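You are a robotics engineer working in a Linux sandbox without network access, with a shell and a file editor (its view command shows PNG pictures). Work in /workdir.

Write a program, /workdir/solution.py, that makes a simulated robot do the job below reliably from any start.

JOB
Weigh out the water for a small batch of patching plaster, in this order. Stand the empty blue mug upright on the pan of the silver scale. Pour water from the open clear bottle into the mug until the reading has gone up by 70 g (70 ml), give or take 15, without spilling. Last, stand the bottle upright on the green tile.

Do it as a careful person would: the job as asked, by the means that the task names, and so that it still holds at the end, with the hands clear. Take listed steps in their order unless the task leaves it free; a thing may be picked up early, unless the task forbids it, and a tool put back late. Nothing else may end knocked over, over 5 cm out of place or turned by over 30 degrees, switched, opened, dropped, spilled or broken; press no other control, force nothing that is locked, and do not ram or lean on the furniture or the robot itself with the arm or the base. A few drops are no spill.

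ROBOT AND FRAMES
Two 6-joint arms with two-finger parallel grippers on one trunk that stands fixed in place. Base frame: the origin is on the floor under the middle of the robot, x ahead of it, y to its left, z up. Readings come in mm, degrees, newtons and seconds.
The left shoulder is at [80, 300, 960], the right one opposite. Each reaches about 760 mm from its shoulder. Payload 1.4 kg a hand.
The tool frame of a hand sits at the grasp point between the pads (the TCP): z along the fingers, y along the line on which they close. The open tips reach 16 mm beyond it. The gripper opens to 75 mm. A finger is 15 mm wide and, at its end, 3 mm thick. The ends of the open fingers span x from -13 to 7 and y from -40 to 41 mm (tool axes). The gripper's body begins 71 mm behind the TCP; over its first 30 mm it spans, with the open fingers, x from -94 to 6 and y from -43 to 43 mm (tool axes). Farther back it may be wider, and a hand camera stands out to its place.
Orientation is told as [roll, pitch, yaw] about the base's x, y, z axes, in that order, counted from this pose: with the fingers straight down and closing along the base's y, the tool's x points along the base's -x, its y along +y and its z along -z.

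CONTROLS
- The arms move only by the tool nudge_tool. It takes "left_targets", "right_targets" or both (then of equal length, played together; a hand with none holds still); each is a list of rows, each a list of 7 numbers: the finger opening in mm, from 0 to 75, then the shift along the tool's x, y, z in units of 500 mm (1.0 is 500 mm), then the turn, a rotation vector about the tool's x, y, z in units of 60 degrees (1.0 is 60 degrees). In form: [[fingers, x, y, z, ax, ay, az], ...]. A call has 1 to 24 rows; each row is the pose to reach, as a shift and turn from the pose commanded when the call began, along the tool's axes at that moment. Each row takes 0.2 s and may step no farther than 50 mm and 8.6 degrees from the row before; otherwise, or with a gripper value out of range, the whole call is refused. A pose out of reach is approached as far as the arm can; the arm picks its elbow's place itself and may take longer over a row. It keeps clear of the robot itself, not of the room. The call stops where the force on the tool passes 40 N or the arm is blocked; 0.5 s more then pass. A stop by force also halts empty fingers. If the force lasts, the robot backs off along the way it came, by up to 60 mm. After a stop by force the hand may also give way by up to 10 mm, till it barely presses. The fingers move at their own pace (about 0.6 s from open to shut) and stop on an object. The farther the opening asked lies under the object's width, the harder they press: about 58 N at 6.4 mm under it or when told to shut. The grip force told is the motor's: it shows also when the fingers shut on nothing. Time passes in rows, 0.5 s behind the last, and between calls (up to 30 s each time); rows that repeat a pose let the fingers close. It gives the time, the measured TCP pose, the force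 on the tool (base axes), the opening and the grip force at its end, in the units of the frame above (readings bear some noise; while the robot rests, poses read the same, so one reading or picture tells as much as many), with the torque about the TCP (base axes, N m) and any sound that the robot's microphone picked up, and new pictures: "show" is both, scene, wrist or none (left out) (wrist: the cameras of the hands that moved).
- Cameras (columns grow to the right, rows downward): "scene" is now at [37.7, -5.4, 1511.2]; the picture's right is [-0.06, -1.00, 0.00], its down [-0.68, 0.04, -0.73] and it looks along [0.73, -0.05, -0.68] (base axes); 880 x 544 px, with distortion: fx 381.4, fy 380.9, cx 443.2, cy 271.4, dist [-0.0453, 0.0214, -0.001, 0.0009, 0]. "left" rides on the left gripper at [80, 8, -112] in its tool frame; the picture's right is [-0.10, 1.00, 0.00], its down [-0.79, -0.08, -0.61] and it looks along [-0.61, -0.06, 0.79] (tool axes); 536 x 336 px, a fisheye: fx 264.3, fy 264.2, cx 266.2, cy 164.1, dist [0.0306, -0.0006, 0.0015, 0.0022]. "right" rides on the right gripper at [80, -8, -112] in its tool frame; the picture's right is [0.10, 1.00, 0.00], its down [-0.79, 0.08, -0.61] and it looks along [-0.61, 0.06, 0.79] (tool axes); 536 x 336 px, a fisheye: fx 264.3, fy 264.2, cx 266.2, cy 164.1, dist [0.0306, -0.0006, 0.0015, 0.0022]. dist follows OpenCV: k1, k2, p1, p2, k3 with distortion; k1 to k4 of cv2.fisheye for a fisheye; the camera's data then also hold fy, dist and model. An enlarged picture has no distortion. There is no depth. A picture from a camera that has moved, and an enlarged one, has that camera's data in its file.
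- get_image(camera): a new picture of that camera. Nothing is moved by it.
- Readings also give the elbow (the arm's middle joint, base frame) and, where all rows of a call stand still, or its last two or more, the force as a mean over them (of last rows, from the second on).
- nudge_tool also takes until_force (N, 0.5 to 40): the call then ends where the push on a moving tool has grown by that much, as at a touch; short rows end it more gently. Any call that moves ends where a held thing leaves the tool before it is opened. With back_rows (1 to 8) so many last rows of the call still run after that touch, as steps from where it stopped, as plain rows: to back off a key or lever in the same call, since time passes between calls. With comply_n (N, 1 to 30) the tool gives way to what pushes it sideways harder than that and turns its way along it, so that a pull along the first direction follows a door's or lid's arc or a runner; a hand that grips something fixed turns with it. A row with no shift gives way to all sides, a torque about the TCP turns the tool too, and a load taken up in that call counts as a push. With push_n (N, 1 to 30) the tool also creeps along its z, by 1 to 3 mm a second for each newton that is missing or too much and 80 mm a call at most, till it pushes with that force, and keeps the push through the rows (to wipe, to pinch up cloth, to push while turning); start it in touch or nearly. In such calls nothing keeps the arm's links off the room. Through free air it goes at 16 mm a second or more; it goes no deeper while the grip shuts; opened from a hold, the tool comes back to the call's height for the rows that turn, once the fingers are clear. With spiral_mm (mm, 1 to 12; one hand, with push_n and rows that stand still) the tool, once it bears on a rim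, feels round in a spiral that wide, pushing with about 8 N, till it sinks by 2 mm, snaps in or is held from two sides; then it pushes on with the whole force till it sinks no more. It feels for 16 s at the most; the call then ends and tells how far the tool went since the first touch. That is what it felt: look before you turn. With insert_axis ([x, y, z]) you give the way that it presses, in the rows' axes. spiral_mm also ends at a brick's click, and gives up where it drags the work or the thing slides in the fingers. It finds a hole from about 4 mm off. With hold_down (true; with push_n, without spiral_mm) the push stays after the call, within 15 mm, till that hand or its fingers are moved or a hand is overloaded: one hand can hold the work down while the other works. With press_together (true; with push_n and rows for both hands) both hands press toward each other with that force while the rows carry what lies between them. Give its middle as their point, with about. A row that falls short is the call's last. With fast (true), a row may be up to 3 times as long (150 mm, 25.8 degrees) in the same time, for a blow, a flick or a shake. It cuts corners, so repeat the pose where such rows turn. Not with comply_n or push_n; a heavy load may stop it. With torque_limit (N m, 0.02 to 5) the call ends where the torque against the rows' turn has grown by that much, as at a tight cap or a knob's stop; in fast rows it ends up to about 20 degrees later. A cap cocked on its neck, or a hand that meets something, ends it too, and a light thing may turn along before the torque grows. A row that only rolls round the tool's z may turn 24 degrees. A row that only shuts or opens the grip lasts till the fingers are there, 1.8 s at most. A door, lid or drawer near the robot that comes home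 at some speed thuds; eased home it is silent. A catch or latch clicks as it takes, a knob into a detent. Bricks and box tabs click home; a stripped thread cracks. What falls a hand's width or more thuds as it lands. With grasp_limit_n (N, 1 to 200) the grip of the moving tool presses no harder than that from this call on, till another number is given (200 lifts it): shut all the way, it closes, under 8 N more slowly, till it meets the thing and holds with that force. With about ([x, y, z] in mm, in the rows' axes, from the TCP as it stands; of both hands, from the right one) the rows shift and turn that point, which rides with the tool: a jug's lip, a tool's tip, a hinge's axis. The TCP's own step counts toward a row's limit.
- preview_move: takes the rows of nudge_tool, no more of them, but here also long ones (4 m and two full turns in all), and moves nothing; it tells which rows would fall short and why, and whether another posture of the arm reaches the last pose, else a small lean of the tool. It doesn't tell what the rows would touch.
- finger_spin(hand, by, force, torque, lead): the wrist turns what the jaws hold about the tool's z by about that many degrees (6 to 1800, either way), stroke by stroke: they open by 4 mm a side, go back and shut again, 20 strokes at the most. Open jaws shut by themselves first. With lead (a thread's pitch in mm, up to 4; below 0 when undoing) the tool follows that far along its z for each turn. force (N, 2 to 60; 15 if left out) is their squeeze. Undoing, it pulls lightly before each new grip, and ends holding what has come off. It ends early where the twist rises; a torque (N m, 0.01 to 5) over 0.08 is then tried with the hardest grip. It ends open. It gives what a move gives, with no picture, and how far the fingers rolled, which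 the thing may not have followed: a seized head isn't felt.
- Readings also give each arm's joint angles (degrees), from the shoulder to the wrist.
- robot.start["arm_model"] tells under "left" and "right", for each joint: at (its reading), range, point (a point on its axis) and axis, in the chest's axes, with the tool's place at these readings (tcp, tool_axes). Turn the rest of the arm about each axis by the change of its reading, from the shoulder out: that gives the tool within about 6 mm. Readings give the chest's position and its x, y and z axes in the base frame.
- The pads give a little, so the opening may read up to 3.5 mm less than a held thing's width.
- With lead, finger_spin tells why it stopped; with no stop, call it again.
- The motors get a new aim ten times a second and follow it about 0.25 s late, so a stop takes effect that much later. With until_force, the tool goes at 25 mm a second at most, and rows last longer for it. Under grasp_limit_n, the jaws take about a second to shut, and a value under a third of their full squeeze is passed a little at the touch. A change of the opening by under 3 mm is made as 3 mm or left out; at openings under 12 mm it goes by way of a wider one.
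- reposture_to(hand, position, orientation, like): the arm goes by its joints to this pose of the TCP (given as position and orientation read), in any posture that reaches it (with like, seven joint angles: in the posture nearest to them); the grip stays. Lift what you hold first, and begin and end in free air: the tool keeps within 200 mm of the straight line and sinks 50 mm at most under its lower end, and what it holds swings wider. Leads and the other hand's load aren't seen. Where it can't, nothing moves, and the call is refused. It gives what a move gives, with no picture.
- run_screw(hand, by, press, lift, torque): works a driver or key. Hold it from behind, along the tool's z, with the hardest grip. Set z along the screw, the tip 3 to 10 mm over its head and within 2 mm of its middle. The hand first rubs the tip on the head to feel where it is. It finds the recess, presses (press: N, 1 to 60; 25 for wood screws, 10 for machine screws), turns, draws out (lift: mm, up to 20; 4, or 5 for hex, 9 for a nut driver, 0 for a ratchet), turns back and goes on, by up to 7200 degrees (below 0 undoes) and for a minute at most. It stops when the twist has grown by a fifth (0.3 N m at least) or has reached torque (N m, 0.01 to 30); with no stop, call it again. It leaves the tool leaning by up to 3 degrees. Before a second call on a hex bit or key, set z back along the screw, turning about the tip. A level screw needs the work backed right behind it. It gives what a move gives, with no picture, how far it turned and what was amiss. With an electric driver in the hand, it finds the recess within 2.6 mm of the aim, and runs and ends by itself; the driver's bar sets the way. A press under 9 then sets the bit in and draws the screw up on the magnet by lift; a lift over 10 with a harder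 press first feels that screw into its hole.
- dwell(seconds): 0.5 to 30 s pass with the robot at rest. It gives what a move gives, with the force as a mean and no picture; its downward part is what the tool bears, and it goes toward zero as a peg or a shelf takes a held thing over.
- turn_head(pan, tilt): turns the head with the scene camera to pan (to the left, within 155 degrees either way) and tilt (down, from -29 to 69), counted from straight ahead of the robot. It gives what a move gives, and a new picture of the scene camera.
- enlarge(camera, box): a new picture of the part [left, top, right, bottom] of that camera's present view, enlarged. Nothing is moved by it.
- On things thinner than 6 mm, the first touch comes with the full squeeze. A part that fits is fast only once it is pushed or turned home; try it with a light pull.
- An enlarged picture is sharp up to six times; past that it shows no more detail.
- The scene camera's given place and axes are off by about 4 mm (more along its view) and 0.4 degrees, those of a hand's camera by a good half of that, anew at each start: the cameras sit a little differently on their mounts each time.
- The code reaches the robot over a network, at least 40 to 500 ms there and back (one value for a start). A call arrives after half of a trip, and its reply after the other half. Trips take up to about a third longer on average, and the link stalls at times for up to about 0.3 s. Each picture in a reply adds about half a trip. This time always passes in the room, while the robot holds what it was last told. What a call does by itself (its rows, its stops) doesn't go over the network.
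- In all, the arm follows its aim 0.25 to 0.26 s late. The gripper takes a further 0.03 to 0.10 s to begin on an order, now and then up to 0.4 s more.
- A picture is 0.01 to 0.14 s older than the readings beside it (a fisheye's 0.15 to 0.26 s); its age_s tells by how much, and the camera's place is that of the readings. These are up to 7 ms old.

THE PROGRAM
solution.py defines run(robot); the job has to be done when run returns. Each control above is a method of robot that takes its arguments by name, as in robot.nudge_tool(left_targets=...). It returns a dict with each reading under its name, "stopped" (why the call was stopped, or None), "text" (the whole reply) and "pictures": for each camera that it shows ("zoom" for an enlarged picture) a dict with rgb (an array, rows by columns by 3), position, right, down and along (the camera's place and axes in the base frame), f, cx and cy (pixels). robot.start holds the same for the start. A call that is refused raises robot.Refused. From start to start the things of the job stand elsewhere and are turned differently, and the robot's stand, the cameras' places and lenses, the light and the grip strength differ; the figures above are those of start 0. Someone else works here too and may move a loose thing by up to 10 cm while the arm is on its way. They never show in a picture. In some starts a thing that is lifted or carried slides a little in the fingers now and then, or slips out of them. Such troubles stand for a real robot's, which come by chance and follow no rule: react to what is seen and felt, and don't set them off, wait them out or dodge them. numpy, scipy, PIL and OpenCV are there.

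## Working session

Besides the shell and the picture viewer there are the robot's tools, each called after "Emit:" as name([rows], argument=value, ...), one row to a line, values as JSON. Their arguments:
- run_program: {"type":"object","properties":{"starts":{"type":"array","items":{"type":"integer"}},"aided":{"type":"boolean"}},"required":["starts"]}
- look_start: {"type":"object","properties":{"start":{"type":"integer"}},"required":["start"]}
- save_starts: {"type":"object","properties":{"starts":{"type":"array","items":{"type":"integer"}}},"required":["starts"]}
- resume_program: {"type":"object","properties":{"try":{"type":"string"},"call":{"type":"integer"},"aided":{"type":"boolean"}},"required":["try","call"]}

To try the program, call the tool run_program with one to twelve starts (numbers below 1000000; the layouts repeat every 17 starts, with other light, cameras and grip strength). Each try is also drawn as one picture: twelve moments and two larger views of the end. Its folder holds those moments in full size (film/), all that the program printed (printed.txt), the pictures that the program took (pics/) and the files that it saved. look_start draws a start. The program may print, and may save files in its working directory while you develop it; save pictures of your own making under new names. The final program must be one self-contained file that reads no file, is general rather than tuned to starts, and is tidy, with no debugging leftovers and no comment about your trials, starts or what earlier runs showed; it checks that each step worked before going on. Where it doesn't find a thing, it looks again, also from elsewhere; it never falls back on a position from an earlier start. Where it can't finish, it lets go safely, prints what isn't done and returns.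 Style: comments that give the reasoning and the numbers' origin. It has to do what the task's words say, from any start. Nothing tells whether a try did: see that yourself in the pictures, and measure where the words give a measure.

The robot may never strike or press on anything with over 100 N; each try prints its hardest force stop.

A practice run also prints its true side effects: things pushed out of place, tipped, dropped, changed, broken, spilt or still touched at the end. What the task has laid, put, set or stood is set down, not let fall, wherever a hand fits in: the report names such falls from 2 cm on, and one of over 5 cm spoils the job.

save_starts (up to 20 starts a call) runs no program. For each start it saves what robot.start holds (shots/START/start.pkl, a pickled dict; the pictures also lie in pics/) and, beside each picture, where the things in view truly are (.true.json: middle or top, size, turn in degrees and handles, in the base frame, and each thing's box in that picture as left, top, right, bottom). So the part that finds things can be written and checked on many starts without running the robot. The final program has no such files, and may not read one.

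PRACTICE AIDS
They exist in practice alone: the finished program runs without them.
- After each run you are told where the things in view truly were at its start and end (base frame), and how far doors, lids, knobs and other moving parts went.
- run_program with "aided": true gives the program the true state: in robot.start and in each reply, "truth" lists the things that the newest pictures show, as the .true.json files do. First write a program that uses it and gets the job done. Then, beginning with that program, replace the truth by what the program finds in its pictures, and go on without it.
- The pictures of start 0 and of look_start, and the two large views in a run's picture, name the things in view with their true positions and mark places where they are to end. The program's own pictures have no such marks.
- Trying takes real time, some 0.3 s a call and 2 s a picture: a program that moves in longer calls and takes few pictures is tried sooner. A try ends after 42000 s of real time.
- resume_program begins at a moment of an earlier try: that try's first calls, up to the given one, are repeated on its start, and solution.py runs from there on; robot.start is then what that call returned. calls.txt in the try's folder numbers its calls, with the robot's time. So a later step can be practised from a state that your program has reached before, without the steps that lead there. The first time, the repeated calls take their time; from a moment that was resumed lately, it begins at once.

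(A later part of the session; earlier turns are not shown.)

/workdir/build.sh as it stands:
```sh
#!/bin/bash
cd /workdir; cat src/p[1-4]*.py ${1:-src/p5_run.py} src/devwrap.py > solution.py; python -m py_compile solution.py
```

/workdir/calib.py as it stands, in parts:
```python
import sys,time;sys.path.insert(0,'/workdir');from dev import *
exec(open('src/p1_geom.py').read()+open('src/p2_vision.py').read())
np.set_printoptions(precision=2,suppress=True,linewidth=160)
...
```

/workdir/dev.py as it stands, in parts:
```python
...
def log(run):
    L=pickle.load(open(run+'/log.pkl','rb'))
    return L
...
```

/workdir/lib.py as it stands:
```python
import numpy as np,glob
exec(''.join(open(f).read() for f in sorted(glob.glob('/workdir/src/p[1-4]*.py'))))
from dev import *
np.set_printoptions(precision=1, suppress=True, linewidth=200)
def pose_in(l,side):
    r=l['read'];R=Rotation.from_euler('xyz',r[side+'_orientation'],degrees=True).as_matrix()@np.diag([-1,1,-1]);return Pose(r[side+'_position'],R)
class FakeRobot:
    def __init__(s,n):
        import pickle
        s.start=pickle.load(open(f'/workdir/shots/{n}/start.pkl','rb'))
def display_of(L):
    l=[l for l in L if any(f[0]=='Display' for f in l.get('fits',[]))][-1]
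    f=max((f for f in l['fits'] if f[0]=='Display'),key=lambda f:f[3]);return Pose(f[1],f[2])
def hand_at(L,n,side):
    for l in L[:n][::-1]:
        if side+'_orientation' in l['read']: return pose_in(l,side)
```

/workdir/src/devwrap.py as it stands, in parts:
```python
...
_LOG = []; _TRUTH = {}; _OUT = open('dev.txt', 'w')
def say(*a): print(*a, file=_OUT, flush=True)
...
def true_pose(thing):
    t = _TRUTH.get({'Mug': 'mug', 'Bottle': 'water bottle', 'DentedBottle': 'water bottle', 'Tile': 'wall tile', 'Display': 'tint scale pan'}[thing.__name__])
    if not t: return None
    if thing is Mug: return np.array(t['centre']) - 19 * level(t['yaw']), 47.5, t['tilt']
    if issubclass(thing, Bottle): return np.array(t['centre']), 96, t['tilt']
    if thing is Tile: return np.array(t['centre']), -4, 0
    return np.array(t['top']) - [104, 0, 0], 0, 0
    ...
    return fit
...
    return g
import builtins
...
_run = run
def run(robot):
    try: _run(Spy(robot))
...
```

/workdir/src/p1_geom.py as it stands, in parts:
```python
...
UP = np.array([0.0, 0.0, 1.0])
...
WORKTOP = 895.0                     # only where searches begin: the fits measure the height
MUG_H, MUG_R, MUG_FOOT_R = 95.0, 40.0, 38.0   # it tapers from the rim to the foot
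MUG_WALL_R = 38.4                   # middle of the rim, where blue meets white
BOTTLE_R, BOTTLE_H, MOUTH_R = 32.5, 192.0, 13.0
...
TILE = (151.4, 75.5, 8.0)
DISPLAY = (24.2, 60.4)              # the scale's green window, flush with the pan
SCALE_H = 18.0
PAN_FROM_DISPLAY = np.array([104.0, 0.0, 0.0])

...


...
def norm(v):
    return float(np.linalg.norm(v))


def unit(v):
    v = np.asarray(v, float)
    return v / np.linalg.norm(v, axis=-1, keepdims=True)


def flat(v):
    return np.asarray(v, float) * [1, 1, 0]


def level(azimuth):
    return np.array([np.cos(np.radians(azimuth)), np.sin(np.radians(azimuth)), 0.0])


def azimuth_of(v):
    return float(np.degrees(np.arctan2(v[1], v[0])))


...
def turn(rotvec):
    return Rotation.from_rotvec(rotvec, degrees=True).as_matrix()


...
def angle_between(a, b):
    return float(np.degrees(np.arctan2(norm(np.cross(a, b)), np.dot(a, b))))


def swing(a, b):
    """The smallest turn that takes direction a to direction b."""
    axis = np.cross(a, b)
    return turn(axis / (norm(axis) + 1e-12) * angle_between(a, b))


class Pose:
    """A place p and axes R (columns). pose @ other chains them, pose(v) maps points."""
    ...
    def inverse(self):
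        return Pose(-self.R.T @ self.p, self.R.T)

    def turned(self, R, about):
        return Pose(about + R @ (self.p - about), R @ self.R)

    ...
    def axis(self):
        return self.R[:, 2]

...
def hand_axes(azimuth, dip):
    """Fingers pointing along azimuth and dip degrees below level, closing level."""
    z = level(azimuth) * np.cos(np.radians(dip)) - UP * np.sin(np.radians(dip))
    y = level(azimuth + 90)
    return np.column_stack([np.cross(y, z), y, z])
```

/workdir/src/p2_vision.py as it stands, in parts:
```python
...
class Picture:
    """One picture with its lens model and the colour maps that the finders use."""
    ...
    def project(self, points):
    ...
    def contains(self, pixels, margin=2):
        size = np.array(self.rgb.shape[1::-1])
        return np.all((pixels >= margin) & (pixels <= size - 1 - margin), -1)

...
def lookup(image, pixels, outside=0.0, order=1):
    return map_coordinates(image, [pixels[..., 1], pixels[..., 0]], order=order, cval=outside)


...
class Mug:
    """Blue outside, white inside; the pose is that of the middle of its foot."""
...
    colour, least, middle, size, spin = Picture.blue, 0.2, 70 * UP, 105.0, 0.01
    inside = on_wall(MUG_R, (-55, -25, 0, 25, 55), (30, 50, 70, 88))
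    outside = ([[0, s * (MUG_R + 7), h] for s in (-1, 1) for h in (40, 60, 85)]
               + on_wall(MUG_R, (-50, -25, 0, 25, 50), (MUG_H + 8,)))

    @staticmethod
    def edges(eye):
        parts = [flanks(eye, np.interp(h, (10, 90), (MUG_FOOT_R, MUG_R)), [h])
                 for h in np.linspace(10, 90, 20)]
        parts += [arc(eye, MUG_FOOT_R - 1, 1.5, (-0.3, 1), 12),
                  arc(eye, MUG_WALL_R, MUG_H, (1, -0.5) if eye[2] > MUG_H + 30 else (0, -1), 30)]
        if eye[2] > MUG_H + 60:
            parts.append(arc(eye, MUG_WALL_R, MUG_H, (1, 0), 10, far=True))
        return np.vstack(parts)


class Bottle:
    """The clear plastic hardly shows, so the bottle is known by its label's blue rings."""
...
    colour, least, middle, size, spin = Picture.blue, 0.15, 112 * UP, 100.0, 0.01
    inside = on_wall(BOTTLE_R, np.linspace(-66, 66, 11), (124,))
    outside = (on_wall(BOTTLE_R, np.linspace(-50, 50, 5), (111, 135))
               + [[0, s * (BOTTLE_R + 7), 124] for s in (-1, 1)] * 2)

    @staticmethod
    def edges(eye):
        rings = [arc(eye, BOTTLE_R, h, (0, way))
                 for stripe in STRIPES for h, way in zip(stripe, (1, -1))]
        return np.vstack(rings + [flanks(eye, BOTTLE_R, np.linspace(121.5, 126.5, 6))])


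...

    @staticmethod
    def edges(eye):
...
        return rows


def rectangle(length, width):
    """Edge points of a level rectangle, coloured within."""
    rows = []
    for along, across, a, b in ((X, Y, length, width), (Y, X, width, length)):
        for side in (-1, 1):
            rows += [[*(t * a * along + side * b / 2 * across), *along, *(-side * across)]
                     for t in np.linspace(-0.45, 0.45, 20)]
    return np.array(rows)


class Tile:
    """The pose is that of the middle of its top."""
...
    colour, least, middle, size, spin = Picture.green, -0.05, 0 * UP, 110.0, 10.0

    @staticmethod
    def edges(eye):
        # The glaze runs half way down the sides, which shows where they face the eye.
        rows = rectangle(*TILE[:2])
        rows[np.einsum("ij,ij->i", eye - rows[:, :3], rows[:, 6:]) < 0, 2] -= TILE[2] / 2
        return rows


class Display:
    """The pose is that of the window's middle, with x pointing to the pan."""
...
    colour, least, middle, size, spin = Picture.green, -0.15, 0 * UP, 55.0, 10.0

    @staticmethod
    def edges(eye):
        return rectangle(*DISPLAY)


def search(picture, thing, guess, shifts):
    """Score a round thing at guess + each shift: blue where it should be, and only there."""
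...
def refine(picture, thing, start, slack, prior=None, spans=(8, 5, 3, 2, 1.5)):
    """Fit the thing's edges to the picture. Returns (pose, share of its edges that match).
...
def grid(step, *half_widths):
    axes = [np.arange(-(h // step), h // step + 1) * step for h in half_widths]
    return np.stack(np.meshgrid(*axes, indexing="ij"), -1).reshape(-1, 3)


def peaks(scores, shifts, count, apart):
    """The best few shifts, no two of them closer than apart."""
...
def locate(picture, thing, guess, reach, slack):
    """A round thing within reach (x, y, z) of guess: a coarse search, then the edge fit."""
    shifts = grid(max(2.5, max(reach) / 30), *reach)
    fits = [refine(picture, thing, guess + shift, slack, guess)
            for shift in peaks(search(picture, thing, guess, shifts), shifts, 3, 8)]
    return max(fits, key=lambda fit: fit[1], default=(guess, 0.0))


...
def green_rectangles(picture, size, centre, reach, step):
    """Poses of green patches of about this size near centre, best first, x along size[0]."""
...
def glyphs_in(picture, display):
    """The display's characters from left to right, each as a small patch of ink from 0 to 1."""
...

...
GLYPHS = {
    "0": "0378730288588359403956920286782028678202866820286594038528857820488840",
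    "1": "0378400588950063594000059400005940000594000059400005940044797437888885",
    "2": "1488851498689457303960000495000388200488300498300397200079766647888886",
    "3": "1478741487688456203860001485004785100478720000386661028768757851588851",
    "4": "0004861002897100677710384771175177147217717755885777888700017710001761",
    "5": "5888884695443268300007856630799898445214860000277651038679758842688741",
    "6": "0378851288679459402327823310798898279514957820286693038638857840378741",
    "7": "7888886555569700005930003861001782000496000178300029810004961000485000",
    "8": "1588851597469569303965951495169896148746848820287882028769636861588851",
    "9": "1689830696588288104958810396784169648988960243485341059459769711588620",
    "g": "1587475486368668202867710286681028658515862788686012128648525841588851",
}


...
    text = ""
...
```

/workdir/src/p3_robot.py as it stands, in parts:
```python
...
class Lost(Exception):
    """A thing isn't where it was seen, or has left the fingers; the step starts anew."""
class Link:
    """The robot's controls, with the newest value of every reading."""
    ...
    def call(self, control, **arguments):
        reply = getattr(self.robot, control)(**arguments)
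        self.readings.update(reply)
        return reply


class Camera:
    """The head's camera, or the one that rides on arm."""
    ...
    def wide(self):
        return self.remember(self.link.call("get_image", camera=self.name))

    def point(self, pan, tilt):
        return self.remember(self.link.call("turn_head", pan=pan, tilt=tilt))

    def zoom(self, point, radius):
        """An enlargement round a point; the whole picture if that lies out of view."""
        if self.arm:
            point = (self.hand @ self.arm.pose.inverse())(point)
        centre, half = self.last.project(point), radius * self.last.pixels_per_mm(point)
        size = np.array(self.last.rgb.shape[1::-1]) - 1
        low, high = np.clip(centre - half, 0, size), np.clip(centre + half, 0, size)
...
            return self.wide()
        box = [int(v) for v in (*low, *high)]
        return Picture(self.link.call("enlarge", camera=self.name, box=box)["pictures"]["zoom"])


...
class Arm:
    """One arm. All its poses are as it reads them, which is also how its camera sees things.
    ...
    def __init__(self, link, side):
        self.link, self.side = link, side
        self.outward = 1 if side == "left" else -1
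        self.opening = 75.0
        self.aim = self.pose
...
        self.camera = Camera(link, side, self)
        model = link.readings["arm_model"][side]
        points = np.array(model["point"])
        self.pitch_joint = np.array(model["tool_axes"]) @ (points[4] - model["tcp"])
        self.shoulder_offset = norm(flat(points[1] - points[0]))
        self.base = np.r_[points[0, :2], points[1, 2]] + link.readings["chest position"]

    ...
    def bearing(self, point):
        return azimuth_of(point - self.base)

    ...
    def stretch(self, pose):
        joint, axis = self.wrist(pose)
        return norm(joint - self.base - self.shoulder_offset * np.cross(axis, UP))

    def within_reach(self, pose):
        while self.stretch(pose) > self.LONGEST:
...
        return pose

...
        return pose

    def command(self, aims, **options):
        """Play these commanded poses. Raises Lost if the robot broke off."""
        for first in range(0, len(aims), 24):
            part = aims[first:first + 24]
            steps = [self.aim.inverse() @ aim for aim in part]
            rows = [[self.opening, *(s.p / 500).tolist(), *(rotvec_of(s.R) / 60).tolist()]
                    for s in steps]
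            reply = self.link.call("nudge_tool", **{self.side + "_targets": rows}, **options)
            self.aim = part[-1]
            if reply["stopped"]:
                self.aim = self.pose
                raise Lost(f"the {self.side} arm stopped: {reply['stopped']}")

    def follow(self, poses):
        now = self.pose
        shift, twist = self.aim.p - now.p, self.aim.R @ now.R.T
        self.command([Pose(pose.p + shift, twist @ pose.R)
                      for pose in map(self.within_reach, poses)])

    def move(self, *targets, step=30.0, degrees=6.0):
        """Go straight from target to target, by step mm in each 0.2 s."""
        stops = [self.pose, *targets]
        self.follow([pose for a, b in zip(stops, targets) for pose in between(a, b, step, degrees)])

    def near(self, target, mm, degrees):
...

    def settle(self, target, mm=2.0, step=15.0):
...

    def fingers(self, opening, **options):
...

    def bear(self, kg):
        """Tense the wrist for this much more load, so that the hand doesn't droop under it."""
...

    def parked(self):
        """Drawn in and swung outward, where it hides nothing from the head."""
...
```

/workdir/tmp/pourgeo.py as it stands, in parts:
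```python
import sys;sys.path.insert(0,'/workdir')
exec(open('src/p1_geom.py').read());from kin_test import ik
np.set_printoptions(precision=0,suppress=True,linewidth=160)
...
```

```bash
cd /workdir && python - <<'E'
s=open('src/p2_vision.py').read()
if 'DentedBottle' not in s:
    s=s.replace('''def rectangle(length, width):''','''class DentedBottle(Bottle):
    """The bottle between the pads, which press on it along y and dent it by a few mm."""

    @staticmethod
    def edges(eye):
        rows = Bottle.edges(eye)
        dent = 0.06 * np.exp(-((rows[:, 2] - BOTTLE_GRIP_HEIGHT) / 40) ** 2)
        rows[:, :2] *= 1 + np.outer(dent, (0.5, -1))
        return rows


def rectangle(length, width):''')
    s=s.rstrip('\n')+'''


# The display's bold sans-serif characters: ink from 0 to 9 in ten rows of seven.
GLYPHS = {
    "0": "0378730288588359403956920286782028678202866820286594038528857820488840",
    "1": "0378400588950063594000059400005940000594000059400005940044797437888885",
    "2": "1488851498689457303960000495000388200488300498300397200079766647888886",
    "3": "1478741487688456203860001485004785100478720000386661028768757851588851",
    "4": "0004861002897100677710384771175177147217717755885777888700017710001761",
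    "5": "5888884695443268300007856630799898445214860000277651038679758842688741",
    "6": "0378851288679459402327823310798898279514957820286693038638857840378741",
    "7": "7888886555569700005930003861001782000496000178300029810004961000485000",
    "8": "1588851597469569303965951495169896148746848820287882028769636861588851",
    "9": "1689830696588288104958810396784169648988960243485341059459769711588620",
    "g": "1587475486368668202867710286681028658515862788686012128648525841588851",
}


def grams_in(picture, display):
    """The scale's reading, or None unless it is clearly some digits and a g."""
    text = ""
    for patch in glyphs_in(picture, display):
        likeness, character = max((np.corrcoef(patch.ravel(), [int(v) for v in ink])[0, 1], name)
                                  for name, ink in GLYPHS.items())
        text += character if likeness > 0.8 else "?"    # unlike characters reach 0.75
    return int(text[:-1]) if text[:-1].isdigit() and text[-1] == "g" else None


'''
    open('src/p2_vision.py','w').write(s)
s=open('src/p1_geom.py').read()
if 'BOTTLE_GRIP_HEIGHT' not in s:
    s=s.replace('''PAN_FROM_DISPLAY = np.array([104.0, 0.0, 0.0])
''','''PAN_FROM_DISPLAY = np.array([104.0, 0.0, 0.0])

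# The bottle is held just under its label, from a little above: the hand's camera, which
# hangs below the fingers, then clears the worktop by 25 mm.
BOTTLE_GRIP_HEIGHT, BOTTLE_DIP = 90.0, 20.0
''')
    open('src/p1_geom.py','w').write(s)
s=open('src/p3_robot.py').read()
s=s.replace('''        if min(high - low) < 16:
            return self.wide()
''','''        if not self.last.contains(centre):
            return self.wide()
''')
s=s.replace("            pose = pose + -level(self.bearing(pose.p))","            pose = pose - level(self.bearing(pose.p))")
s=s.replace('''        self.aim = self.pose
        self.camera =''','''        self.aim = self.pose
        self.load = None
        self.camera =''')
if 'def flattened' not in s:
    s=s.replace('''    def command(self, aims''','''    def flattened(self, pose, pivot):
        """The pose with the fingers up to 10 degrees nearer level, if that brings it in reach."""
        lift = turn(-level(self.bearing(pivot) + 90))
        for _ in range(10):
            if self.stretch(pose) > self.LONGEST - 3:
                pose = pose.turned(lift, pivot)
        return pose

    def command(self, aims''')
open('src/p3_robot.py','w').write(s)
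E
cat > src/p4_job.py <<'E'
# ---------------------------------------------------------------- the job

WANTED_G, ALLOWED_G = 70, 15

# Slack for the fits: mm along x, y, z, then degrees about x, y. The head camera's axes are good
# to half a degree; those of a hand's camera only to the degrees by which the arm's readings err.
STANDING = (40, 40, 8, 0.4, 0.4)
HANGING = (20, 20, 20, 5, 5)
FIRST_LOOK = (80, 80, 30, 5, 5)
NEXT_LOOK = (15, 15, 15, 1.5, 1.5)
GOOD_FIT = 0.4                      # share of edges; false fits stay well under this

# Corners of the gripper and its camera (tool frame), and rings round the bottle's outline.
HAND_POINTS = np.array(
    [[x, y, z] for x in np.linspace(-94, 6, 6) for y in (-45, 0, 45) for z in (-71, -101)]
    + [[x, y, z] for y in (-41, 41) for x, z in ((7, 16), (-13, 16), (-50, -25), (6, -25))]
    + [[x, y, z] for x in (70, 105) for y in (-25, 10) for z in (-100, -140)], float)
BOTTLE_POINTS = np.array([r * level(a) + h * UP for a in range(0, 360, 20) for r, h in (
    (BOTTLE_R, 0), (BOTTLE_R, 45), (BOTTLE_R, 90), (BOTTLE_R, 112), (BOTTLE_R, 135), (23, 157),
    (MOUTH_R, 178), (MOUTH_R, BOTTLE_H))])

DRY_TILT = 54.0                     # only a bottle filled to its shoulder would run at this tilt
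LAST_TILT = 108.0                   # the bottle runs empty, and the wrist's roll nears its end


def upright(pose, azimuth):
    """A frame at a round thing's foot: z along its axis, x towards azimuth."""
    return Pose(pose.p, swing(UP, pose.axis) @ turn(UP * azimuth))


def along_fingers(hold):
    """The same pose of a round thing in the tool frame, with its x towards the fingertips."""
    x = unit(Z - hold.axis[2] * hold.axis)
    return Pose(hold.p, np.column_stack([x, np.cross(hold.axis, x), hold.axis]))


class Load:
    """What a hand holds: its model, weight, pose in the tool frame, and where it stood."""

    def __init__(self, thing, kg, slack, arm, seen):
        self.thing, self.kg, self.slack = thing, kg, slack
        self.hold = along_fingers(arm.pose.inverse() @ seen)
        self.home = seen


class Job:
    def __init__(self, robot):
        self.link = Link(robot)
        self.head = Camera(self.link, "scene")
        self.left, self.right = Arm(self.link, "left"), Arm(self.link, "right")
        self.worktop = WORKTOP
        self.display = self.mug = self.tile = None      # as the head sees them
        self.misread = None         # how the right arm's readings differ from the head's view
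        self.empty = None           # the scale's reading with the empty mug
        self.poured = 0
        self.pending = "the mug isn't on the scale"

    # ------------------------------------------------------------ finding things

    @property
    def pan(self):
        return self.display(PAN_FROM_DISPLAY)

    def foot_height(self, thing):
        return self.worktop + {Display: SCALE_H, Tile: TILE[2]}.get(thing, 0.0)

    def inspect(self, thing, guess):
        """The head's close look at a thing that stands near guess; None if it isn't there."""
        picture = self.head.zoom(guess(thing.middle), thing.size)
        if thing in (Mug, Bottle):
            pose, share = locate(picture, thing, guess, (30, 30, 0), STANDING)
        else:
            size = TILE if thing is Tile else DISPLAY
            reach = [thing.size] * 2
            starts = [guess] + green_rectangles(picture, size, guess.p, reach, thing.size / 110)
            pose, share = max((refine(picture, thing, start, STANDING) for start in starts[:3]),
                              key=lambda fit: fit[1])
        return pose if share > GOOD_FIT else None

    def candidates(self, picture, thing):
        centre = np.array([560.0, 0.0, self.foot_height(thing)])
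        reach = (330, 660, 0)           # all of the worktop that the arms can reach
        if thing in (Tile, Display):
            return green_rectangles(picture, TILE if thing is Tile else DISPLAY, centre, reach, 2)
        shifts = grid(4, *reach)
        scores = search(picture, thing, Pose(centre), shifts)
        return [Pose(centre + shift) for shift in peaks(scores, shifts, 4, 50)]

    def find(self, thing, known=None):
        """Look where it was known to be; else search the worktop, from several directions."""
        pose = known and self.inspect(thing, known)
        if pose:
            return pose
        for pan, tilt in ((0, 48), (25, 45), (-25, 45), (0, 58)):
            for guess in self.candidates(self.head.point(pan, tilt), thing)[:4]:
                pose = self.inspect(thing, guess)
                if pose:
                    return pose
        raise Lost(f"the {thing.name} isn't to be seen standing on the worktop")

    def look(self, arm, thing, guess, first=False):
        """The thing as the hand's camera sees it, which is how it lies to the fingers."""
        slack, reach = NEXT_LOOK, (15, 15, 15)
        if first:
            slack = FIRST_LOOK
            guess, _ = locate(arm.camera.wide(), thing, guess, (45, 45, 36), slack)
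        picture = arm.camera.zoom(guess(thing.middle), 0.75 * thing.size)
        pose, share = locate(picture, thing, guess, reach, slack)
        if share < GOOD_FIT:
            raise Lost(f"the {arm.side} hand doesn't see the {thing.name} where it was")
        return pose, picture

    def weigh(self):
        """The scale's reading once it is steady."""
        before = None
        for _ in range(8):
            grams = grams_in(self.head.zoom(self.display.p, Display.size), self.display)
            if None not in (grams, before) and abs(grams - before) <= 1:
                return grams
            before = grams
            self.link.call("dwell", seconds=0.7)
        raise Lost("the scale shows no steady reading")

    # ------------------------------------------------------------ taking and setting down

    def approach(self, arm, thing, pose, azimuth, stations):
        """Go through the stations (hand pose in the thing's frame, tolerance), looking at each."""
        for station, tolerance in stations:
            for _ in range(4):
                arm.settle(upright(pose, azimuth) @ station, 0.8 * tolerance)
                pose, _ = self.look(arm, thing, pose)
                if arm.near(upright(pose, azimuth) @ station, tolerance, tolerance):
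                    break
            else:
                if not arm.near(upright(pose, azimuth) @ station, 2 * tolerance, 2 * tolerance):
                    raise Lost(f"the {arm.side} hand can't get to the {thing.name}")
        return pose

    def lift(self, arm, load, newtons):
        arm.fingers(0, grasp_limit_n=newtons)
        if not self.grips(arm, load):
            raise Lost(f"the fingers missed the {load.thing.name}")
        arm.load = load
        arm.bear(load.kg)
        arm.move(arm.pose + 30 * UP, step=10)
        self.check_hold(arm)

    @staticmethod
    def grips(arm, load):
        narrowest, widest = load.thing.gripped
        return narrowest < arm.width < widest

    def check_hold(self, arm):
        """See how the load lies in the fingers now, for it may have slid; gives its pose."""
        load, hand = arm.load, arm.pose
        if not self.grips(arm, load):
            raise Lost(f"the {load.thing.name} has left the fingers")
        guess = hand @ load.hold
        picture = arm.camera.zoom(guess(load.thing.middle), 0.75 * load.thing.size)
        pose, share = refine(picture, load.thing, guess, load.slack)
        if share < 0.55:
            pose, share = max((pose, share),
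                              locate(picture, load.thing, guess, (25, 25, 35), load.slack),
                              key=lambda fit: fit[1])
        if share > GOOD_FIT:
            load.hold = along_fingers(hand.inverse() @ pose)
        return hand @ load.hold

    @staticmethod
    def standing_at(arm, foot, up):
        """The hand's pose, in line with its arm, that has the load upright with its foot there."""
        hand = upright(Pose(foot, swing(UP, up)), arm.bearing(foot)) @ arm.load.hold.inverse()
        return arm.flattened(hand, foot)

    @staticmethod
    def set_down(arm, gap):
        """Lower the load by about gap, until the hand no longer follows, and let go of it.

        Friction hides so light a touch in the force, but the soft wrist shows it in the height.
        """
        expected, short = arm.pose.p[2] - gap, 0
        for _ in range(int(gap / 4) + 14):
            before = arm.pose.p[2]
            arm.command([arm.aim - 2 * UP, arm.aim - 4 * UP])
            short = short + 1 if before - arm.pose.p[2] < 1.6 else 0
            if short >= (2 if arm.pose.p[2] < expected + 8 else 5):
                break
        arm.bear(-0.7 * arm.load.kg)
        arm.fingers(arm.load.thing.released)
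        arm.load = None

    def withdraw(self, arm):
        """Take the empty hand away from what it was at, and park it."""
        if arm.near(arm.parked(), 30, 10):
            return
        back = -level(arm.bearing(arm.pose.p))
        # The left hand has a finger inside the mug, the right one has both round the bottle.
        clear = arm.pose + (50 * UP if arm is self.left else 55 * back + 25 * UP)
        arm.move(clear, step=12)
        rise = max(self.worktop + 200 - clear.p[2], 0)
        room = np.clip(norm(flat(clear.p - arm.base)) - 300, 0, 110)
        arm.move(clear + rise * UP + room * back, arm.parked())

    def put_back(self, arm):
        """Stand what the hand still holds where it was taken from, and park the hand."""
        if arm.load and self.grips(arm, arm.load):
            home = arm.load.home
            self.check_hold(arm)
            height = max((arm.pose @ arm.load.hold).p[2] - home.p[2], 40)
            arm.move(self.standing_at(arm, home.p + height * UP, home.axis), step=20)
            arm.settle(self.standing_at(arm, home.p + 18 * UP, home.axis), 3)
            self.set_down(arm, 18)
        elif arm.opening == 0:
            arm.fingers(40 if arm is self.left else 75)
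        arm.load = None
        self.withdraw(arm)

    def clear_the_view(self):
        """The hands may start lower than the worktop's things, so they rise before they swing."""
        for arm in (self.left, self.right):
            now = arm.pose
            raised = Pose([*now.p[:2], max(now.p[2], self.worktop + 130)],
                          turn(-20 * level(arm.bearing(now.p) + 90)) @ now.R)
            arm.move(raised, arm.parked(), step=40, degrees=7.5)

    # ------------------------------------------------------------ the mug

    @staticmethod
    def pinch(dip, side):
        """The hand's pose on the mug's left (1) or right (-1) wall, one finger inside.

        The mug is wider than the jaws open. A flat finger can't go deep: it would meet the rim.
        """
        tip_depth = min(28.0, 42 * np.tan(np.radians(dip)))
        axes = hand_axes(0, dip)
        return Pose([-2, side * (MUG_WALL_R - 1), MUG_H - tip_depth - (axes @ [7, 0, 16])[2]], axes)

    @staticmethod
    def side_without_handle(picture, mug):
        frame = upright(mug, azimuth_of(mug.p - picture.eye))
        blue = np.float32(picture.blue()[0] > 0.15)
        left, right = (lookup(blue, picture.project(frame(
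            [[0, side * y, z] for y in range(46, 78, 2) for z in range(25, 86, 4)]))).mean()
            for side in (1, -1))
        return -1 if left > right + 0.03 else 1

    def pick_mug(self):
        arm = self.left
        # The steepest hand that reaches both places, with 12 degrees to spare for sag and swing.
        for dip in range(40, 15, -5):
            if all(arm.stretch(upright(Pose(foot + 30 * UP), arm.bearing(foot))
                               @ self.pinch(dip + 12, 1)) < arm.LONGEST - 8
                   for foot in (self.mug.p, self.pan)):
                break
        lookout = (upright(self.mug, arm.bearing(self.mug.p))
                   @ Pose([-115, 0, MUG_H + 30], hand_axes(0, max(dip, 30))))
        arm.opening = 54.0
        arm.move(lookout + 60 * UP, lookout)
        mug, picture = self.look(arm, Mug, self.mug, first=True)
        pinch = self.pinch(dip, self.side_without_handle(picture, mug))
        mug = self.approach(arm, Mug, mug, arm.bearing(mug.p),
                            [(pinch + [-25, 0, 40], 4), (pinch, 2.5)])
        self.lift(arm, Load(Mug, 0.3, (15, 5, 15, 6, 10), arm, mug), 200)

    def place_mug(self):
        """The head sees both the hanging mug and the scale, so its own error cancels."""
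        arm, gap = self.left, 15
        arm.move(arm.pose + 25 * UP, step=15)
        self.display = self.find(Display, self.display)
        up = arm.load.home.axis
        above = self.pan + (arm.load.home.p[2] - self.mug.p[2] + 35) * UP
        arm.move(self.standing_at(arm, above, up), step=20)
        self.display = self.find(Display, self.display)
        for _ in range(5):
            held = self.check_hold(arm)
            picture = self.head.zoom(held(Mug.middle), Mug.size)
            seen, share = locate(picture, Mug, held, (30, 30, 30), HANGING)
            if share < GOOD_FIT:
                raise Lost("the head doesn't see the mug over the scale")
            error = self.pan + gap * UP - seen.p
            if norm(error) < 7:
                break
            hand = arm.pose.turned(swing(seen.axis, UP), held.p) + error
            arm.move(arm.flattened(hand, held.p + error), step=10)
        else:
            if norm(flat(error)) > 25:
                raise Lost("the mug can't be brought over the pan")
        self.set_down(arm, gap - error[2])
        self.mug = Pose(self.pan)
        self.withdraw(arm)

    def mug_is_on_pan(self):
        """The pan is 140 mm wide, so the mug's foot is wholly on it up to 30 mm off its middle."""
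        self.display = self.find(Display, self.display)
        self.worktop = self.display.p[2] - SCALE_H
        if self.weigh() > 100:
            mug = self.inspect(Mug, Pose(self.pan))
            if mug and norm(flat(mug.p - self.pan)) < 30:
                self.mug = mug
                return True
        self.mug = self.find(Mug)
        return False

    # ------------------------------------------------------------ the bottle

    def pick_bottle(self, bottle):
        arm = self.right
        grip = Pose([3, 0, BOTTLE_GRIP_HEIGHT], hand_axes(0, BOTTLE_DIP))
        azimuth = arm.bearing(bottle.p)
        back = np.clip(norm(flat(bottle.p - arm.base)) - 240, 70, 150)
        lookout = upright(bottle, azimuth) @ (grip + [-back, 0, 35])
        arm.opening = 75.0
        arm.move(lookout + 50 * UP, lookout)
        seen, _ = self.look(arm, Bottle, bottle, first=True)
        seen = self.approach(arm, Bottle, seen, arm.bearing(seen.p),
                             [(grip + [-70, 0, 5], 3), (grip + [-35, 0, 0], 2.5), (grip, 3)])
        self.misread = Pose(seen.p - bottle.p, swing(UP, seen.axis))
        # 20 N dent the thin wall by 3 mm a side and hold three times the pouring torque.
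        self.lift(arm, Load(DentedBottle, 0.2, (4, 3, 20, 3, 6), arm, seen), 20)

    def pouring_pose(self, mug, tilt):
        """The hand's pose with the bottle tilted to the left and its lip over the mug.

        The lip stays 12 mm short of the middle, since the stream falls ahead of it. It is as
        low as lets bottle and gripper pass 12 mm over the rim and the handle (88 mm round).
        """
        bottle = Pose(np.zeros(3), turn(-X * tilt))
        hand = bottle @ self.right.load.hold.inverse()
        lip = bottle(BOTTLE_H * UP + MOUTH_R * Y)
        shift = -np.interp(tilt, (0, DRY_TILT), (100, 12)) * Y - lip
        points = np.vstack([bottle(BOTTLE_POINTS), hand(HAND_POINTS)]) + shift
        outside = np.maximum(np.linalg.norm(flat(points), axis=1) - 88, 0)
        lowest = np.maximum(MUG_H + 12 - 2.5 * outside, 45)
        return (upright(mug, self.right.bearing(mug.p))
                @ (hand + shift + np.max(lowest - points[:, 2]) * UP))

    def tilt_to(self, mug, tilt, extra=0.0):
        """Roll along the pouring path, 15 degrees a second; extra is added clearance."""
        now = angle_between((self.right.pose @ self.right.load.hold).axis, mug.axis)
        tilts = np.linspace(now, tilt, int(abs(tilt - now) / 3) + 2)[1:]
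        start = self.right.pose.p - self.pouring_pose(mug, now).p
        self.right.follow([self.pouring_pose(mug, t) + (1 - s) * start + s * extra * UP
                           for t, s in zip(tilts, np.linspace(0, 1, len(tilts) + 1)[1:])])

    def watch(self):
        """Grams poured so far, from one picture that also shows that the mug has stayed put."""
        for _ in range(2):
            picture = self.head.zoom((self.display.p + self.mug(MUG_H * UP)) / 2, 95)
            mug, share = refine(picture, Mug, self.mug, STANDING)
            grams = grams_in(picture, self.display)
            if grams is not None and share > 0.2 and norm(flat(mug.p - self.mug.p)) < 8:
                return grams - self.empty
        raise Lost("the mug or the scale's reading isn't to be seen as it was")

    def trickle(self, mug, tilt):
        """Tilt on by degrees until what has run and what is on its way make up the amount.

        A lying bottle has some 90 cm2 of surface, so a degree more frees up to 20 g, which
        run out over a few seconds.
        """
        arm = self.right
        poured, then = self.poured, self.link.readings["time_s"]
        stalled = 0
        while stalled < 4:
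            arm.move(self.pouring_pose(mug, tilt))
            now, before = self.link.readings["time_s"], poured
            poured = self.watch()
            rate, then = max(poured - before, 0) / (now - then), now
            if poured < before - 10:
                raise Lost("the scale's reading has fallen")
            if poured + rate >= WANTED_G - 1:       # about a second passes till it stops
                break
            if rate < 3:
                self.check_hold(arm)
            step = np.clip((WANTED_G - poured - 2.5 * rate) / 25, 0.4 if rate < 2 else 0, 1)
            tilt = min(tilt + (2 if tilt < 70 and rate == 0 else step * (rate < 8)), LAST_TILT)
            stalled = stalled + 1 if tilt == LAST_TILT and rate < 0.5 else 0
        return tilt

    def pour(self):
        arm = self.right
        if not self.mug_is_on_pan():
            raise Lost("the mug is no longer on the pan")
        mug = Pose(self.mug.p + self.misread.p, self.misread.R)
        arm.move(arm.pose + 30 * UP, step=15)
        arm.move(self.pouring_pose(mug, 0) + 15 * UP, step=20)
        self.check_hold(arm)
        try:
            # From here on the hand's camera sees the mug, and so tells where the lip really is.
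            self.tilt_to(mug, DRY_TILT, 15)
            mug, _ = self.look(arm, Mug, mug, first=True)
            self.check_hold(arm)
            arm.settle(self.pouring_pose(mug, DRY_TILT), 4)
            mug, _ = self.look(arm, Mug, mug)
            tilt = DRY_TILT
            while self.poured < WANTED_G - 6 and tilt < LAST_TILT:
                tilt = self.trickle(mug, max(tilt - 2, DRY_TILT))
                self.tilt_to(mug, max(tilt - 12, DRY_TILT))
                self.poured = self.weigh() - self.empty
        finally:
            if self.grips(arm, arm.load):
                self.tilt_to(mug, DRY_TILT)         # the last drops still fall into the mug
                self.tilt_to(mug, 0, 15)

    def place_bottle(self):
        arm = self.right
        for _ in range(3):
            self.tile = self.find(Tile, self.tile)
            target = self.tile.p + self.misread.p
            foot = self.check_hold(arm).p
            if norm(flat(foot - target)) < 15:
                break
            arm.move(self.standing_at(arm, target + 45 * UP, self.misread.axis), step=20)
        arm.settle(self.standing_at(arm, target + 18 * UP, self.misread.axis))
        self.set_down(arm, 18)
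        self.withdraw(arm)

    def bottle_is_on_tile(self, bottle):
        """Its standing ring, 28 mm in radius, has to be wholly on the tile."""
        offset = self.tile.inverse()(bottle.p)
        return abs(offset[0]) < TILE[0] / 2 - 32 and abs(offset[1]) < TILE[1] / 2 - 29

    # ------------------------------------------------------------ the whole

    def next_step(self):
        """See what is still to do, with both hands parked, and do it. True once nothing is."""
        self.pending = "the mug isn't on the scale"
        if not self.mug_is_on_pan():
            self.pick_mug()
            self.place_mug()
            return False
        self.pending = "the water isn't weighed out"
        grams = self.weigh()
        self.empty = grams if self.empty is None else self.empty
        self.poured = grams - self.empty
        self.tile = self.find(Tile, self.tile)
        if self.poured < WANTED_G - ALLOWED_G + 3:
            self.pick_bottle(self.find(Bottle))
            self.pour()
        else:
            self.pending = "the bottle isn't on the tile"
            bottle = self.inspect(Bottle, Pose(self.tile.p)) or self.find(Bottle)
            if self.bottle_is_on_tile(bottle):
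                return True
            self.pick_bottle(bottle)
        self.place_bottle()
        return False

    def recover(self):
        for arm in (self.left, self.right):
            self.put_back(arm)


E
cat > src/p5_run.py <<'E'
def run(robot):
    job = Job(robot)
    job.clear_the_view()
    for _ in range(10):
        try:
            if job.next_step():
                print(f"Done: {job.poured} g of water are in the mug.")
                return
        except (Lost, robot.Refused) as trouble:
            print(f"Starting the step anew: {trouble}.")
            job.recover()
    print(f"Not done: {job.pending}.")


E
python - <<'E'
s=open('/workdir/src/p2_vision.py').read()
s=s.replace('''    colour, least, middle, size, spin = Picture.blue, 0.2, 70 * UP, 105.0, 0.01
''','''    name, gripped, released = "mug", (1.2, 16), 40
    colour, least, middle, size, spin = Picture.blue, 0.2, 70 * UP, 105.0, 0.01
''')
s=s.replace('''    colour, least, middle, size, spin = Picture.blue, 0.15, 112 * UP, 100.0, 0.01
''','''    name, gripped, released = "bottle", (45, 68), 75
    colour, least, middle, size, spin = Picture.blue, 0.15, 112 * UP, 100.0, 0.01
''')
s=s.replace('''    colour, least, middle, size, spin = Picture.green, -0.05''','''    name = "tile"
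    colour, least, middle, size, spin = Picture.green, -0.05''')
s=s.replace('''    colour, least, middle, size, spin = Picture.green, -0.15''','''    name = "scale"
    colour, least, middle, size, spin = Picture.green, -0.15''')
open('/workdir/src/p2_vision.py','w').write(s)
s=open('/workdir/src/devwrap.py').read()
s=s.replace("'Bottle': 'water bottle',","'Bottle': 'water bottle', 'DentedBottle': 'water bottle',").replace("if thing is Bottle:","if issubclass(thing, Bottle):")
s=s.replace("_run = run\n","""_grams_in = grams_in
def grams_in(picture, display):
    g = _grams_in(picture, display); _LOG[-1]['grams'] = g
    say('   ', len(_LOG), 'GRAMS', g, 'tilt', _TRUTH.get('water bottle', {}).get('tilt'))
    return g
import builtins
def print(*a, **k):
    builtins.print(*a, **k)
    if 'file' not in k: builtins.print('PRINT', *a, file=_OUT, flush=True)
_run = run
""")
open('/workdir/src/devwrap.py','w').write(s)
E
./build.sh && grep -n '"time_s"\|time_s' runs/006_start0/calls.txt | head -2; python - <<'E'
from lib import *
L=log('runs/006_start0')
for n in (3,4,85,86): print(L[n-1]['name'],list(L[n-1]['read'].keys())[:8])
E
```

```text
turn_head ['stopped', 'text', 'time_s', 'left_position', 'left_orientation', 'left_contact_force', 'left_moment', 'left_width']
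enlarge ['stopped', 'text', '9.64 times; it has an f, cx and cy of its own', 'truth']
get_image ['stopped', 'text', 'taken', 'truth']
enlarge ['stopped', 'text', '1.25 times; it has an f, cx and cy of its own', 'truth']
```

Emit:
run_program(starts=[0,2,6], aided=true)

```text
start 0: the program ran to its end; ended at 214 s after 258 calls; force stops 0; side effects: none; picture: runs/007_start0/film.png
truly, at the start (base frame, mm): mug middle [505.0, 241.0, 942.0], turned -175.0 degrees; tint scale pan top [584.0, 50.0, 913.0], turned -90.0 degrees; water bottle middle [569.0, -119.0, 991.0], turned 155.0 degrees; wall tile middle [429.0, -209.0, 899.0], turned -12.0 degrees; water bottle cap middle [546.0, -250.0, 901.0], turned -90.0 degrees; small mixing paddle middle [543.0, -400.0, 908.0], turned -90.0 degrees; tint scale tare button middle [480.0, -5.0, 914.0], slid to -0.0 (shut 0.0, open 2.0); tint scale middle [566.0, 50.0, 904.0], turned -90.0 degrees; right worktop cabinet top drawer middle [644.0, -520.0, 774.0], slid to 0.0 (shut 0.0, open 439.0); proud brass screw middle [720.0, -330.0, 948.0], slid to 0.0 (shut 0.0, open 21.0); middle worktop cabinet drawer middle [644.0, 85.0, 774.0], slid to 0.0 (shut 0.0, open 439.0); proud black screw middle [720.0, -260.0, 948.0], slid to 0.0 (shut 0.0, open 21.0); filled drywall patch middle [750.0, 320.0, 901.0], turned -86.0 degrees
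truly, at the end (base frame, mm): mug middle [562.0, 51.0, 960.0], turned 177.0 degrees; tint scale pan top [584.0, 50.0, 913.0], turned -90.0 degrees; water bottle middle [431.0, -208.0, 999.0], turned 150.0 degrees; wall tile middle [429.0, -209.0, 899.0], turned -12.0 degrees; small mixing paddle middle [543.0, -400.0, 908.0], turned -90.0 degrees; water bottle cap middle [546.0, -250.0, 901.0], turned -90.0 degrees
truly, parts that move: tint scale tare button slides from 0 (shut) to 2 (open) mm: -0 at the start, -0 to -0 on the way, -0 at the end; right worktop cabinet top drawer slides from 0 (shut) to 439 (open) mm: 0 at the start, 0 to 0 on the way, 0 at the end; proud brass screw slides from 0 (shut) to 21 (open) mm: 0 at the start, 0 to 0 on the way, 0 at the end; middle worktop cabinet drawer slides from 0 (shut) to 439 (open) mm: 0 at the start, 0 to 0 on the way, 0 at the end; proud black screw slides from 0 (shut) to 21 (open) mm: 0 at the start, 0 to 0 on the way, 0 at the end; sunk screw slides from 0 (shut) to 21 (open) mm: 18.9 at the start, 18.9 to 18.9 on the way, 18.9 at the end; heat gun switch slides from 0 (shut) to 14 (open) mm: 0 at the start, 0 to 0 on the way, 0 at the end
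Starting the step anew: the left hand can't get to the mug.
Done: 64 g of water are in the mug.

start 2: the program ran to its end; ended at 175 s after 238 calls; force stops 0; side effects: none; picture: runs/007_start2/film.png
truly, at the start (base frame, mm): mug middle [533.0, 178.0, 942.0], turned 24.0 degrees; tint scale pan top [638.0, -85.0, 913.0], turned -90.0 degrees; water bottle middle [688.0, -240.0, 991.0], turned 3.0 degrees; wall tile middle [579.0, -264.0, 899.0], turned -83.0 degrees; tint scale tare button middle [534.0, -140.0, 914.0], slid to -0.0 (shut 0.0, open 2.0); tint scale middle [620.0, -85.0, 904.0], turned -90.0 degrees; small mixing paddle middle [597.0, -535.0, 908.0], turned -90.0 degrees; middle worktop cabinet drawer middle [744.0, -115.0, 774.0], slid to 0.0 (shut 0.0, open 439.0); left worktop cabinet top drawer middle [743.0, 500.0, 773.0], slid to 0.0 (shut 0.0, open 439.0)
truly, at the end (base frame, mm): mug middle [658.0, -86.0, 960.0], turned -4.0 degrees; tint scale pan top [638.0, -85.0, 913.0], turned -90.0 degrees; water bottle middle [587.0, -262.0, 999.0], turned 3.0 degrees; wall tile middle [579.0, -264.0, 899.0], turned -83.0 degrees; small mixing paddle middle [597.0, -535.0, 908.0], turned -90.0 degrees; water bottle cap middle [600.0, -385.0, 901.0], turned -90.0 degrees
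truly, parts that move: tint scale tare button slides from 0 (shut) to 2 (open) mm: -0 at the start, -0 to -0 on the way, -0 at the end; middle worktop cabinet drawer slides from 0 (shut) to 439 (open) mm: 0 at the start, 0 to 0 on the way, 0 at the end; left worktop cabinet top drawer slides from 0 (shut) to 439 (open) mm: 0 at the start, 0 to 0 on the way, 0 at the end; moisture meter switch slides from 0 (shut) to 14 (open) mm: 0 at the start, 0 to 0 on the way, 0 at the end; proud black screw slides from 0 (shut) to 21 (open) mm: 0 at the start, 0 to 0 on the way, 0 at the end; proud brass screw slides from 0 (shut) to 21 (open) mm: 0 at the start, 0 to 0 on the way, 0 at the end
Done: 65 g of water are in the mug.

start 6: the program ran to its end; ended at 234 s after 304 calls; force stops 0; side effects: none; picture: runs/007_start6/film.png
truly, at the start (base frame, mm): mug middle [576.0, 235.0, 942.0], turned 153.0 degrees; tint scale pan top [585.0, 0.0, 913.0], turned -90.0 degrees; water bottle middle [556.0, -137.0, 991.0], turned 168.0 degrees; wall tile middle [432.0, -297.0, 899.0], turned -178.0 degrees; water bottle cap middle [547.0, -300.0, 901.0], turned -90.0 degrees; small mixing paddle middle [544.0, -450.0, 908.0], turned -90.0 degrees; tint scale tare button middle [481.0, -55.0, 914.0], slid to -0.0 (shut 0.0, open 2.0); tint scale middle [567.0, 0.0, 904.0], turned -90.0 degrees; proud black screw middle [720.0, -310.0, 948.0], slid to 0.0 (shut 0.0, open 21.0); proud brass screw middle [720.0, -380.0, 948.0], slid to 0.0 (shut 0.0, open 21.0); middle worktop cabinet drawer middle [644.0, 35.0, 774.0], slid to 0.0 (shut 0.0, open 439.0); right worktop cabinet top drawer middle [644.0, -570.0, 774.0], slid to 0.0 (shut 0.0, open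 439.0); filled drywall patch middle [750.0, 270.0, 901.0], turned -86.0 degrees
truly, at the end (base frame, mm): mug middle [586.0, 11.0, 960.0], turned 131.0 degrees; tint scale pan top [585.0, 0.0, 913.0], turned -90.0 degrees; water bottle middle [430.0, -296.0, 999.0], turned 150.0 degrees; wall tile middle [432.0, -297.0, 899.0], turned -178.0 degrees; small mixing paddle middle [544.0, -450.0, 908.0], turned -90.0 degrees; water bottle cap middle [547.0, -300.0, 901.0], turned -90.0 degrees
truly, parts that move: tint scale tare button slides from 0 (shut) to 2 (open) mm: -0 at the start, -0 to -0 on the way, -0 at the end; proud black screw slides from 0 (shut) to 21 (open) mm: 0 at the start, 0 to 0 on the way, 0 at the end; proud brass screw slides from 0 (shut) to 21 (open) mm: 0 at the start, 0 to 0 on the way, 0 at the end; middle worktop cabinet drawer slides from 0 (shut) to 439 (open) mm: 0 at the start, 0 to 0 on the way, 0 at the end; right worktop cabinet top drawer slides from 0 (shut) to 439 (open) mm: 0 at the start, 0 to 0 on the way, 0 at the end; moisture meter switch slides from 0 (shut) to 14 (open) mm: 0 at the start, 0 to 0 on the way, 0 at the end; left worktop cabinet top drawer slides from 0 (shut) to 439 (open) mm: 0 at the start, 0 to 0 on the way, 0 at the end; heat gun switch slides from 0 (shut) to 14 (open) mm: 0 at the start, 0 to 0 on the way, 0 at the end
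Starting the step anew: the head doesn't see the mug over the scale.
Done: 67 g of water are in the mug.
```

```bash
cd /workdir && cat > summ.py <<'E'
import sys,re
from lib import *
def true_mug(T): return np.array(T['mug']['centre'])-19*level(T['mug']['yaw'])
def summ(run):
    L=log(run);T=L[-1]['truth'];txt=open(run+'/dev.txt').read()
    print('==',run,'t',L[-1]['t'],'calls',len(L),[l[6:] for l in txt.split('\n') if l.startswith('PRINT')])
    print('  stops',[l[:150] for l in txt.split('\n') if l.startswith('  !!')][:6])
    g=[(l['n'],l['grams'],l['truth'].get('water bottle',{}).get('tilt'),l['t']) for l in L if 'grams' in l and 'watch' in l['tag']]
    if g:
        e=g[0][1];k=[i for i,x in enumerate(g) if x[1]!=e]
        if k: print('  pour',' '.join('%s@%s'%(None if x[1] is None else x[1]-e,x[2]) for x in g[max(k[0]-1,0):]),'dt %.1f'%(g[-1][3]-g[-2][3]))
    print('  weigh',[l['grams'] for l in L if 'grams' in l and 'weigh' in l['tag']])
    if T:
        t=T['wall tile'];o=turn(-UP*t['yaw'])@(np.array(T['water bottle']['centre'])-t['centre'])
        print('  mug-pan',(true_mug(T)-T['tint scale pan']['top'])[:2],'bottle-tile',o)
if __name__=='__main__':
    for r in sys.argv[1:]: summ(r)
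E
python summ.py runs/007_*; awk '/PRINT/{exit} /approach|look/{print}' runs/007_start0/dev.txt | cut -c1-170 | tail -32; grep -B9 PRINT runs/007_start6/dev.txt | head -10 | cut -c1-170
```

```text
== runs/007_start0 t 212.8 calls 258 ["Starting the step anew: the left hand can't get to the mug.", 'Done: 64 g of water are in the mug.']
  stops []
  pour 0@90 3@92 13@93 24@93 33@94 40@94 47@95 55@95 62@96 dt 1.0
  weigh [0, 0, 0, 0, 300, 300, 300, 300, 300, 300, 377, 364, 364, 364, 364, 364, 364]
  mug-pan [-3.  0.] bottle-tile [  1.7   1.4 100. ]
== runs/007_start2 t 174.7 calls 238 ['Done: 65 g of water are in the mug.']
  stops []
  pour 0@91 5@92 11@93 21@94 32@94 40@94 46@94 49@94 52@94 56@95 61@95 66@95 dt 1.0
  weigh [0, 0, 300, 300, 300, 300, 300, 300, 365, 365, 365, 365, 365, 365]
  mug-pan [1.  0.3] bottle-tile [ -1.    8.2 100. ]
== runs/007_start6 t 233.9 calls 304 ["Starting the step anew: the head doesn't see the mug over the scale.", 'Done: 67 g of water are in the mug.']
  stops []
  pour 0@90 1@92 12@92 18@92 22@93 30@94 38@94 None@94 45@94 50@94 54@94 57@95 60@95 64@95 68@95 dt 0.9
  weigh [0, 0, 0, 0, 300, 300, 300, 300, 300, 300, 367, 367, 367, 367, 367, 367]
  mug-pan [13.5 -3.3] bottle-tile [  2.   -1.1 100. ]
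    11 pick_mug/look/wide Mug [529.9 238.5 872.9] axis [3.4 0.3] tilt 3.4 q 0.91 err [-34.1  27.4 -22.6] truetilt 0
    12 pick_mug/look/zoom Mug [566.7 204.  871. ] axis [4.7 0.2] tilt 4.7 q 0.65 err [-31.1  18.8 -24.6] truetilt 1
13 t 20.4 next_step/pick_mug/approach/settle/move l 14 [555.9 244.4 997.6] F [-7.3 -0.7 -2.7] w 54.0 0.1 q [102.   9.  85.  -2.]
    14 pick_mug/approach/look/zoom Mug [563.8 193.9 883.3] axis [4.7 0.1] tilt 4.7 q 0.47 err [-34.    9.7 -11.4] truetilt 0
15 t 21.6 next_step/pick_mug/approach/settle/move l 2 [ 555.9  239.1 1005.9] F [-3.9  0.8 -4.3] w 54.0 0.0 q [100.  12.  85.  -2.]
16 t 22.5 next_step/pick_mug/approach/settle/move l 1 [ 555.   235.9 1007.6] F [ 1.5  0.6 -0.8] w 54.0 0.1 q [99. 13. 85. -2.]
    17 pick_mug/approach/look/zoom Mug [570.4 188.8 884.7] axis [5.  0.3] tilt 5.0 q 0.47 err [-27.2   4.7  -9.9] truetilt 0
18 t 23.6 next_step/pick_mug/approach/settle/move l 1 [ 561.2  229.9 1018.6] F [-6.   1.9 -1.9] w 54.0 0.1 q [96. 14. 86. -2.]
19 t 24.4 next_step/pick_mug/approach/settle/move l 1 [ 561.9  229.4 1010.8] F [ 1.8 -0.3  1.3] w 54.0 0.1 q [96. 14. 86. -1.]
    20 pick_mug/approach/look/zoom Mug [577.7 187.  884.7] axis [5.  0.3] tilt 5.0 q 0.51 err [-19.9   2.9 -10. ] truetilt 0
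21 t 25.5 next_step/pick_mug/approach/settle/move l 1 [ 567.5  229.8 1007.2] F [-5.   0.4 -1.8] w 54.0 0.0 q [95. 14. 86. -1.]
22 t 26.3 next_step/pick_mug/approach/settle/move l 1 [ 569.1  229.3 1009.7] F [-4.   1.  -2.3] w 54.0 0.0 q [95. 14. 86. -1.]
    23 pick_mug/approach/look/zoom Mug [595.2 185.3 881.3] axis [ 4.4 -0.2] tilt 4.5 q 0.51 err [ -2.8   0.8 -13.4] truetilt 0
    27 pick_mug/lift/check_hold/zoom Mug [581.9 276.3 929.5] axis [-11.9  -2.5] tilt 12.2 q 0.56 err [ 3.8  4.3 19. ] truetilt 7
28 t 30.7 next_step/place_mug/move l 3 [ 557.5  235.5 1040.3] F [-0.2  0.7 -6.4] w 7.5 50.2 q [112.  -7.  97.   1.]
    29 place_mug/find/inspect/zoom Display [480.3   3.  909.7] axis [-0.1 -0. ] tilt 0.1 q 0.99 err [-0.7  3.  -3.3] truetilt 0
    29 place_mug/find/inspect/zoom Display [480.3   3.  909.8] axis [-0.1  0. ] tilt 0.1 q 0.97 err [-0.7  3.  -3.2] truetilt 0
30 t 35.1 next_step/place_mug/move l 18 [ 555.8  -24.1 1064.9] F [-6.8  4.9 -5.6] w 7.5 49.6 q [68. 20. 98.  0.]
    31 place_mug/find/inspect/zoom Display [480.5   3.1 909.5] axis [-0. -0.] tilt 0.0 q 0.94 err [-0.5  3.1 -3.5] truetilt 0
    31 place_mug/find/inspect/zoom Display [480.5   3.1 909.6] axis [ 0. -0.] tilt 0.0 q 0.93 err [-0.5  3.1 -3.4] truetilt 0
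    32 place_mug/check_hold/zoom Mug [578.2  12.4 975. ] axis [-3.5 -2.9] tilt 4.6 q 0.75 err [-0.9 -2.4 14.3] truetilt 2
    33 place_mug/zoom Mug [568.    8.6 960.6] axis [-6.4 -7. ] tilt 9.6 q 0.13 err [-13.6  -9.7  -0.5] truetilt 2
PRINT Starting the step anew: the head doesn't see the mug over the scale.
```

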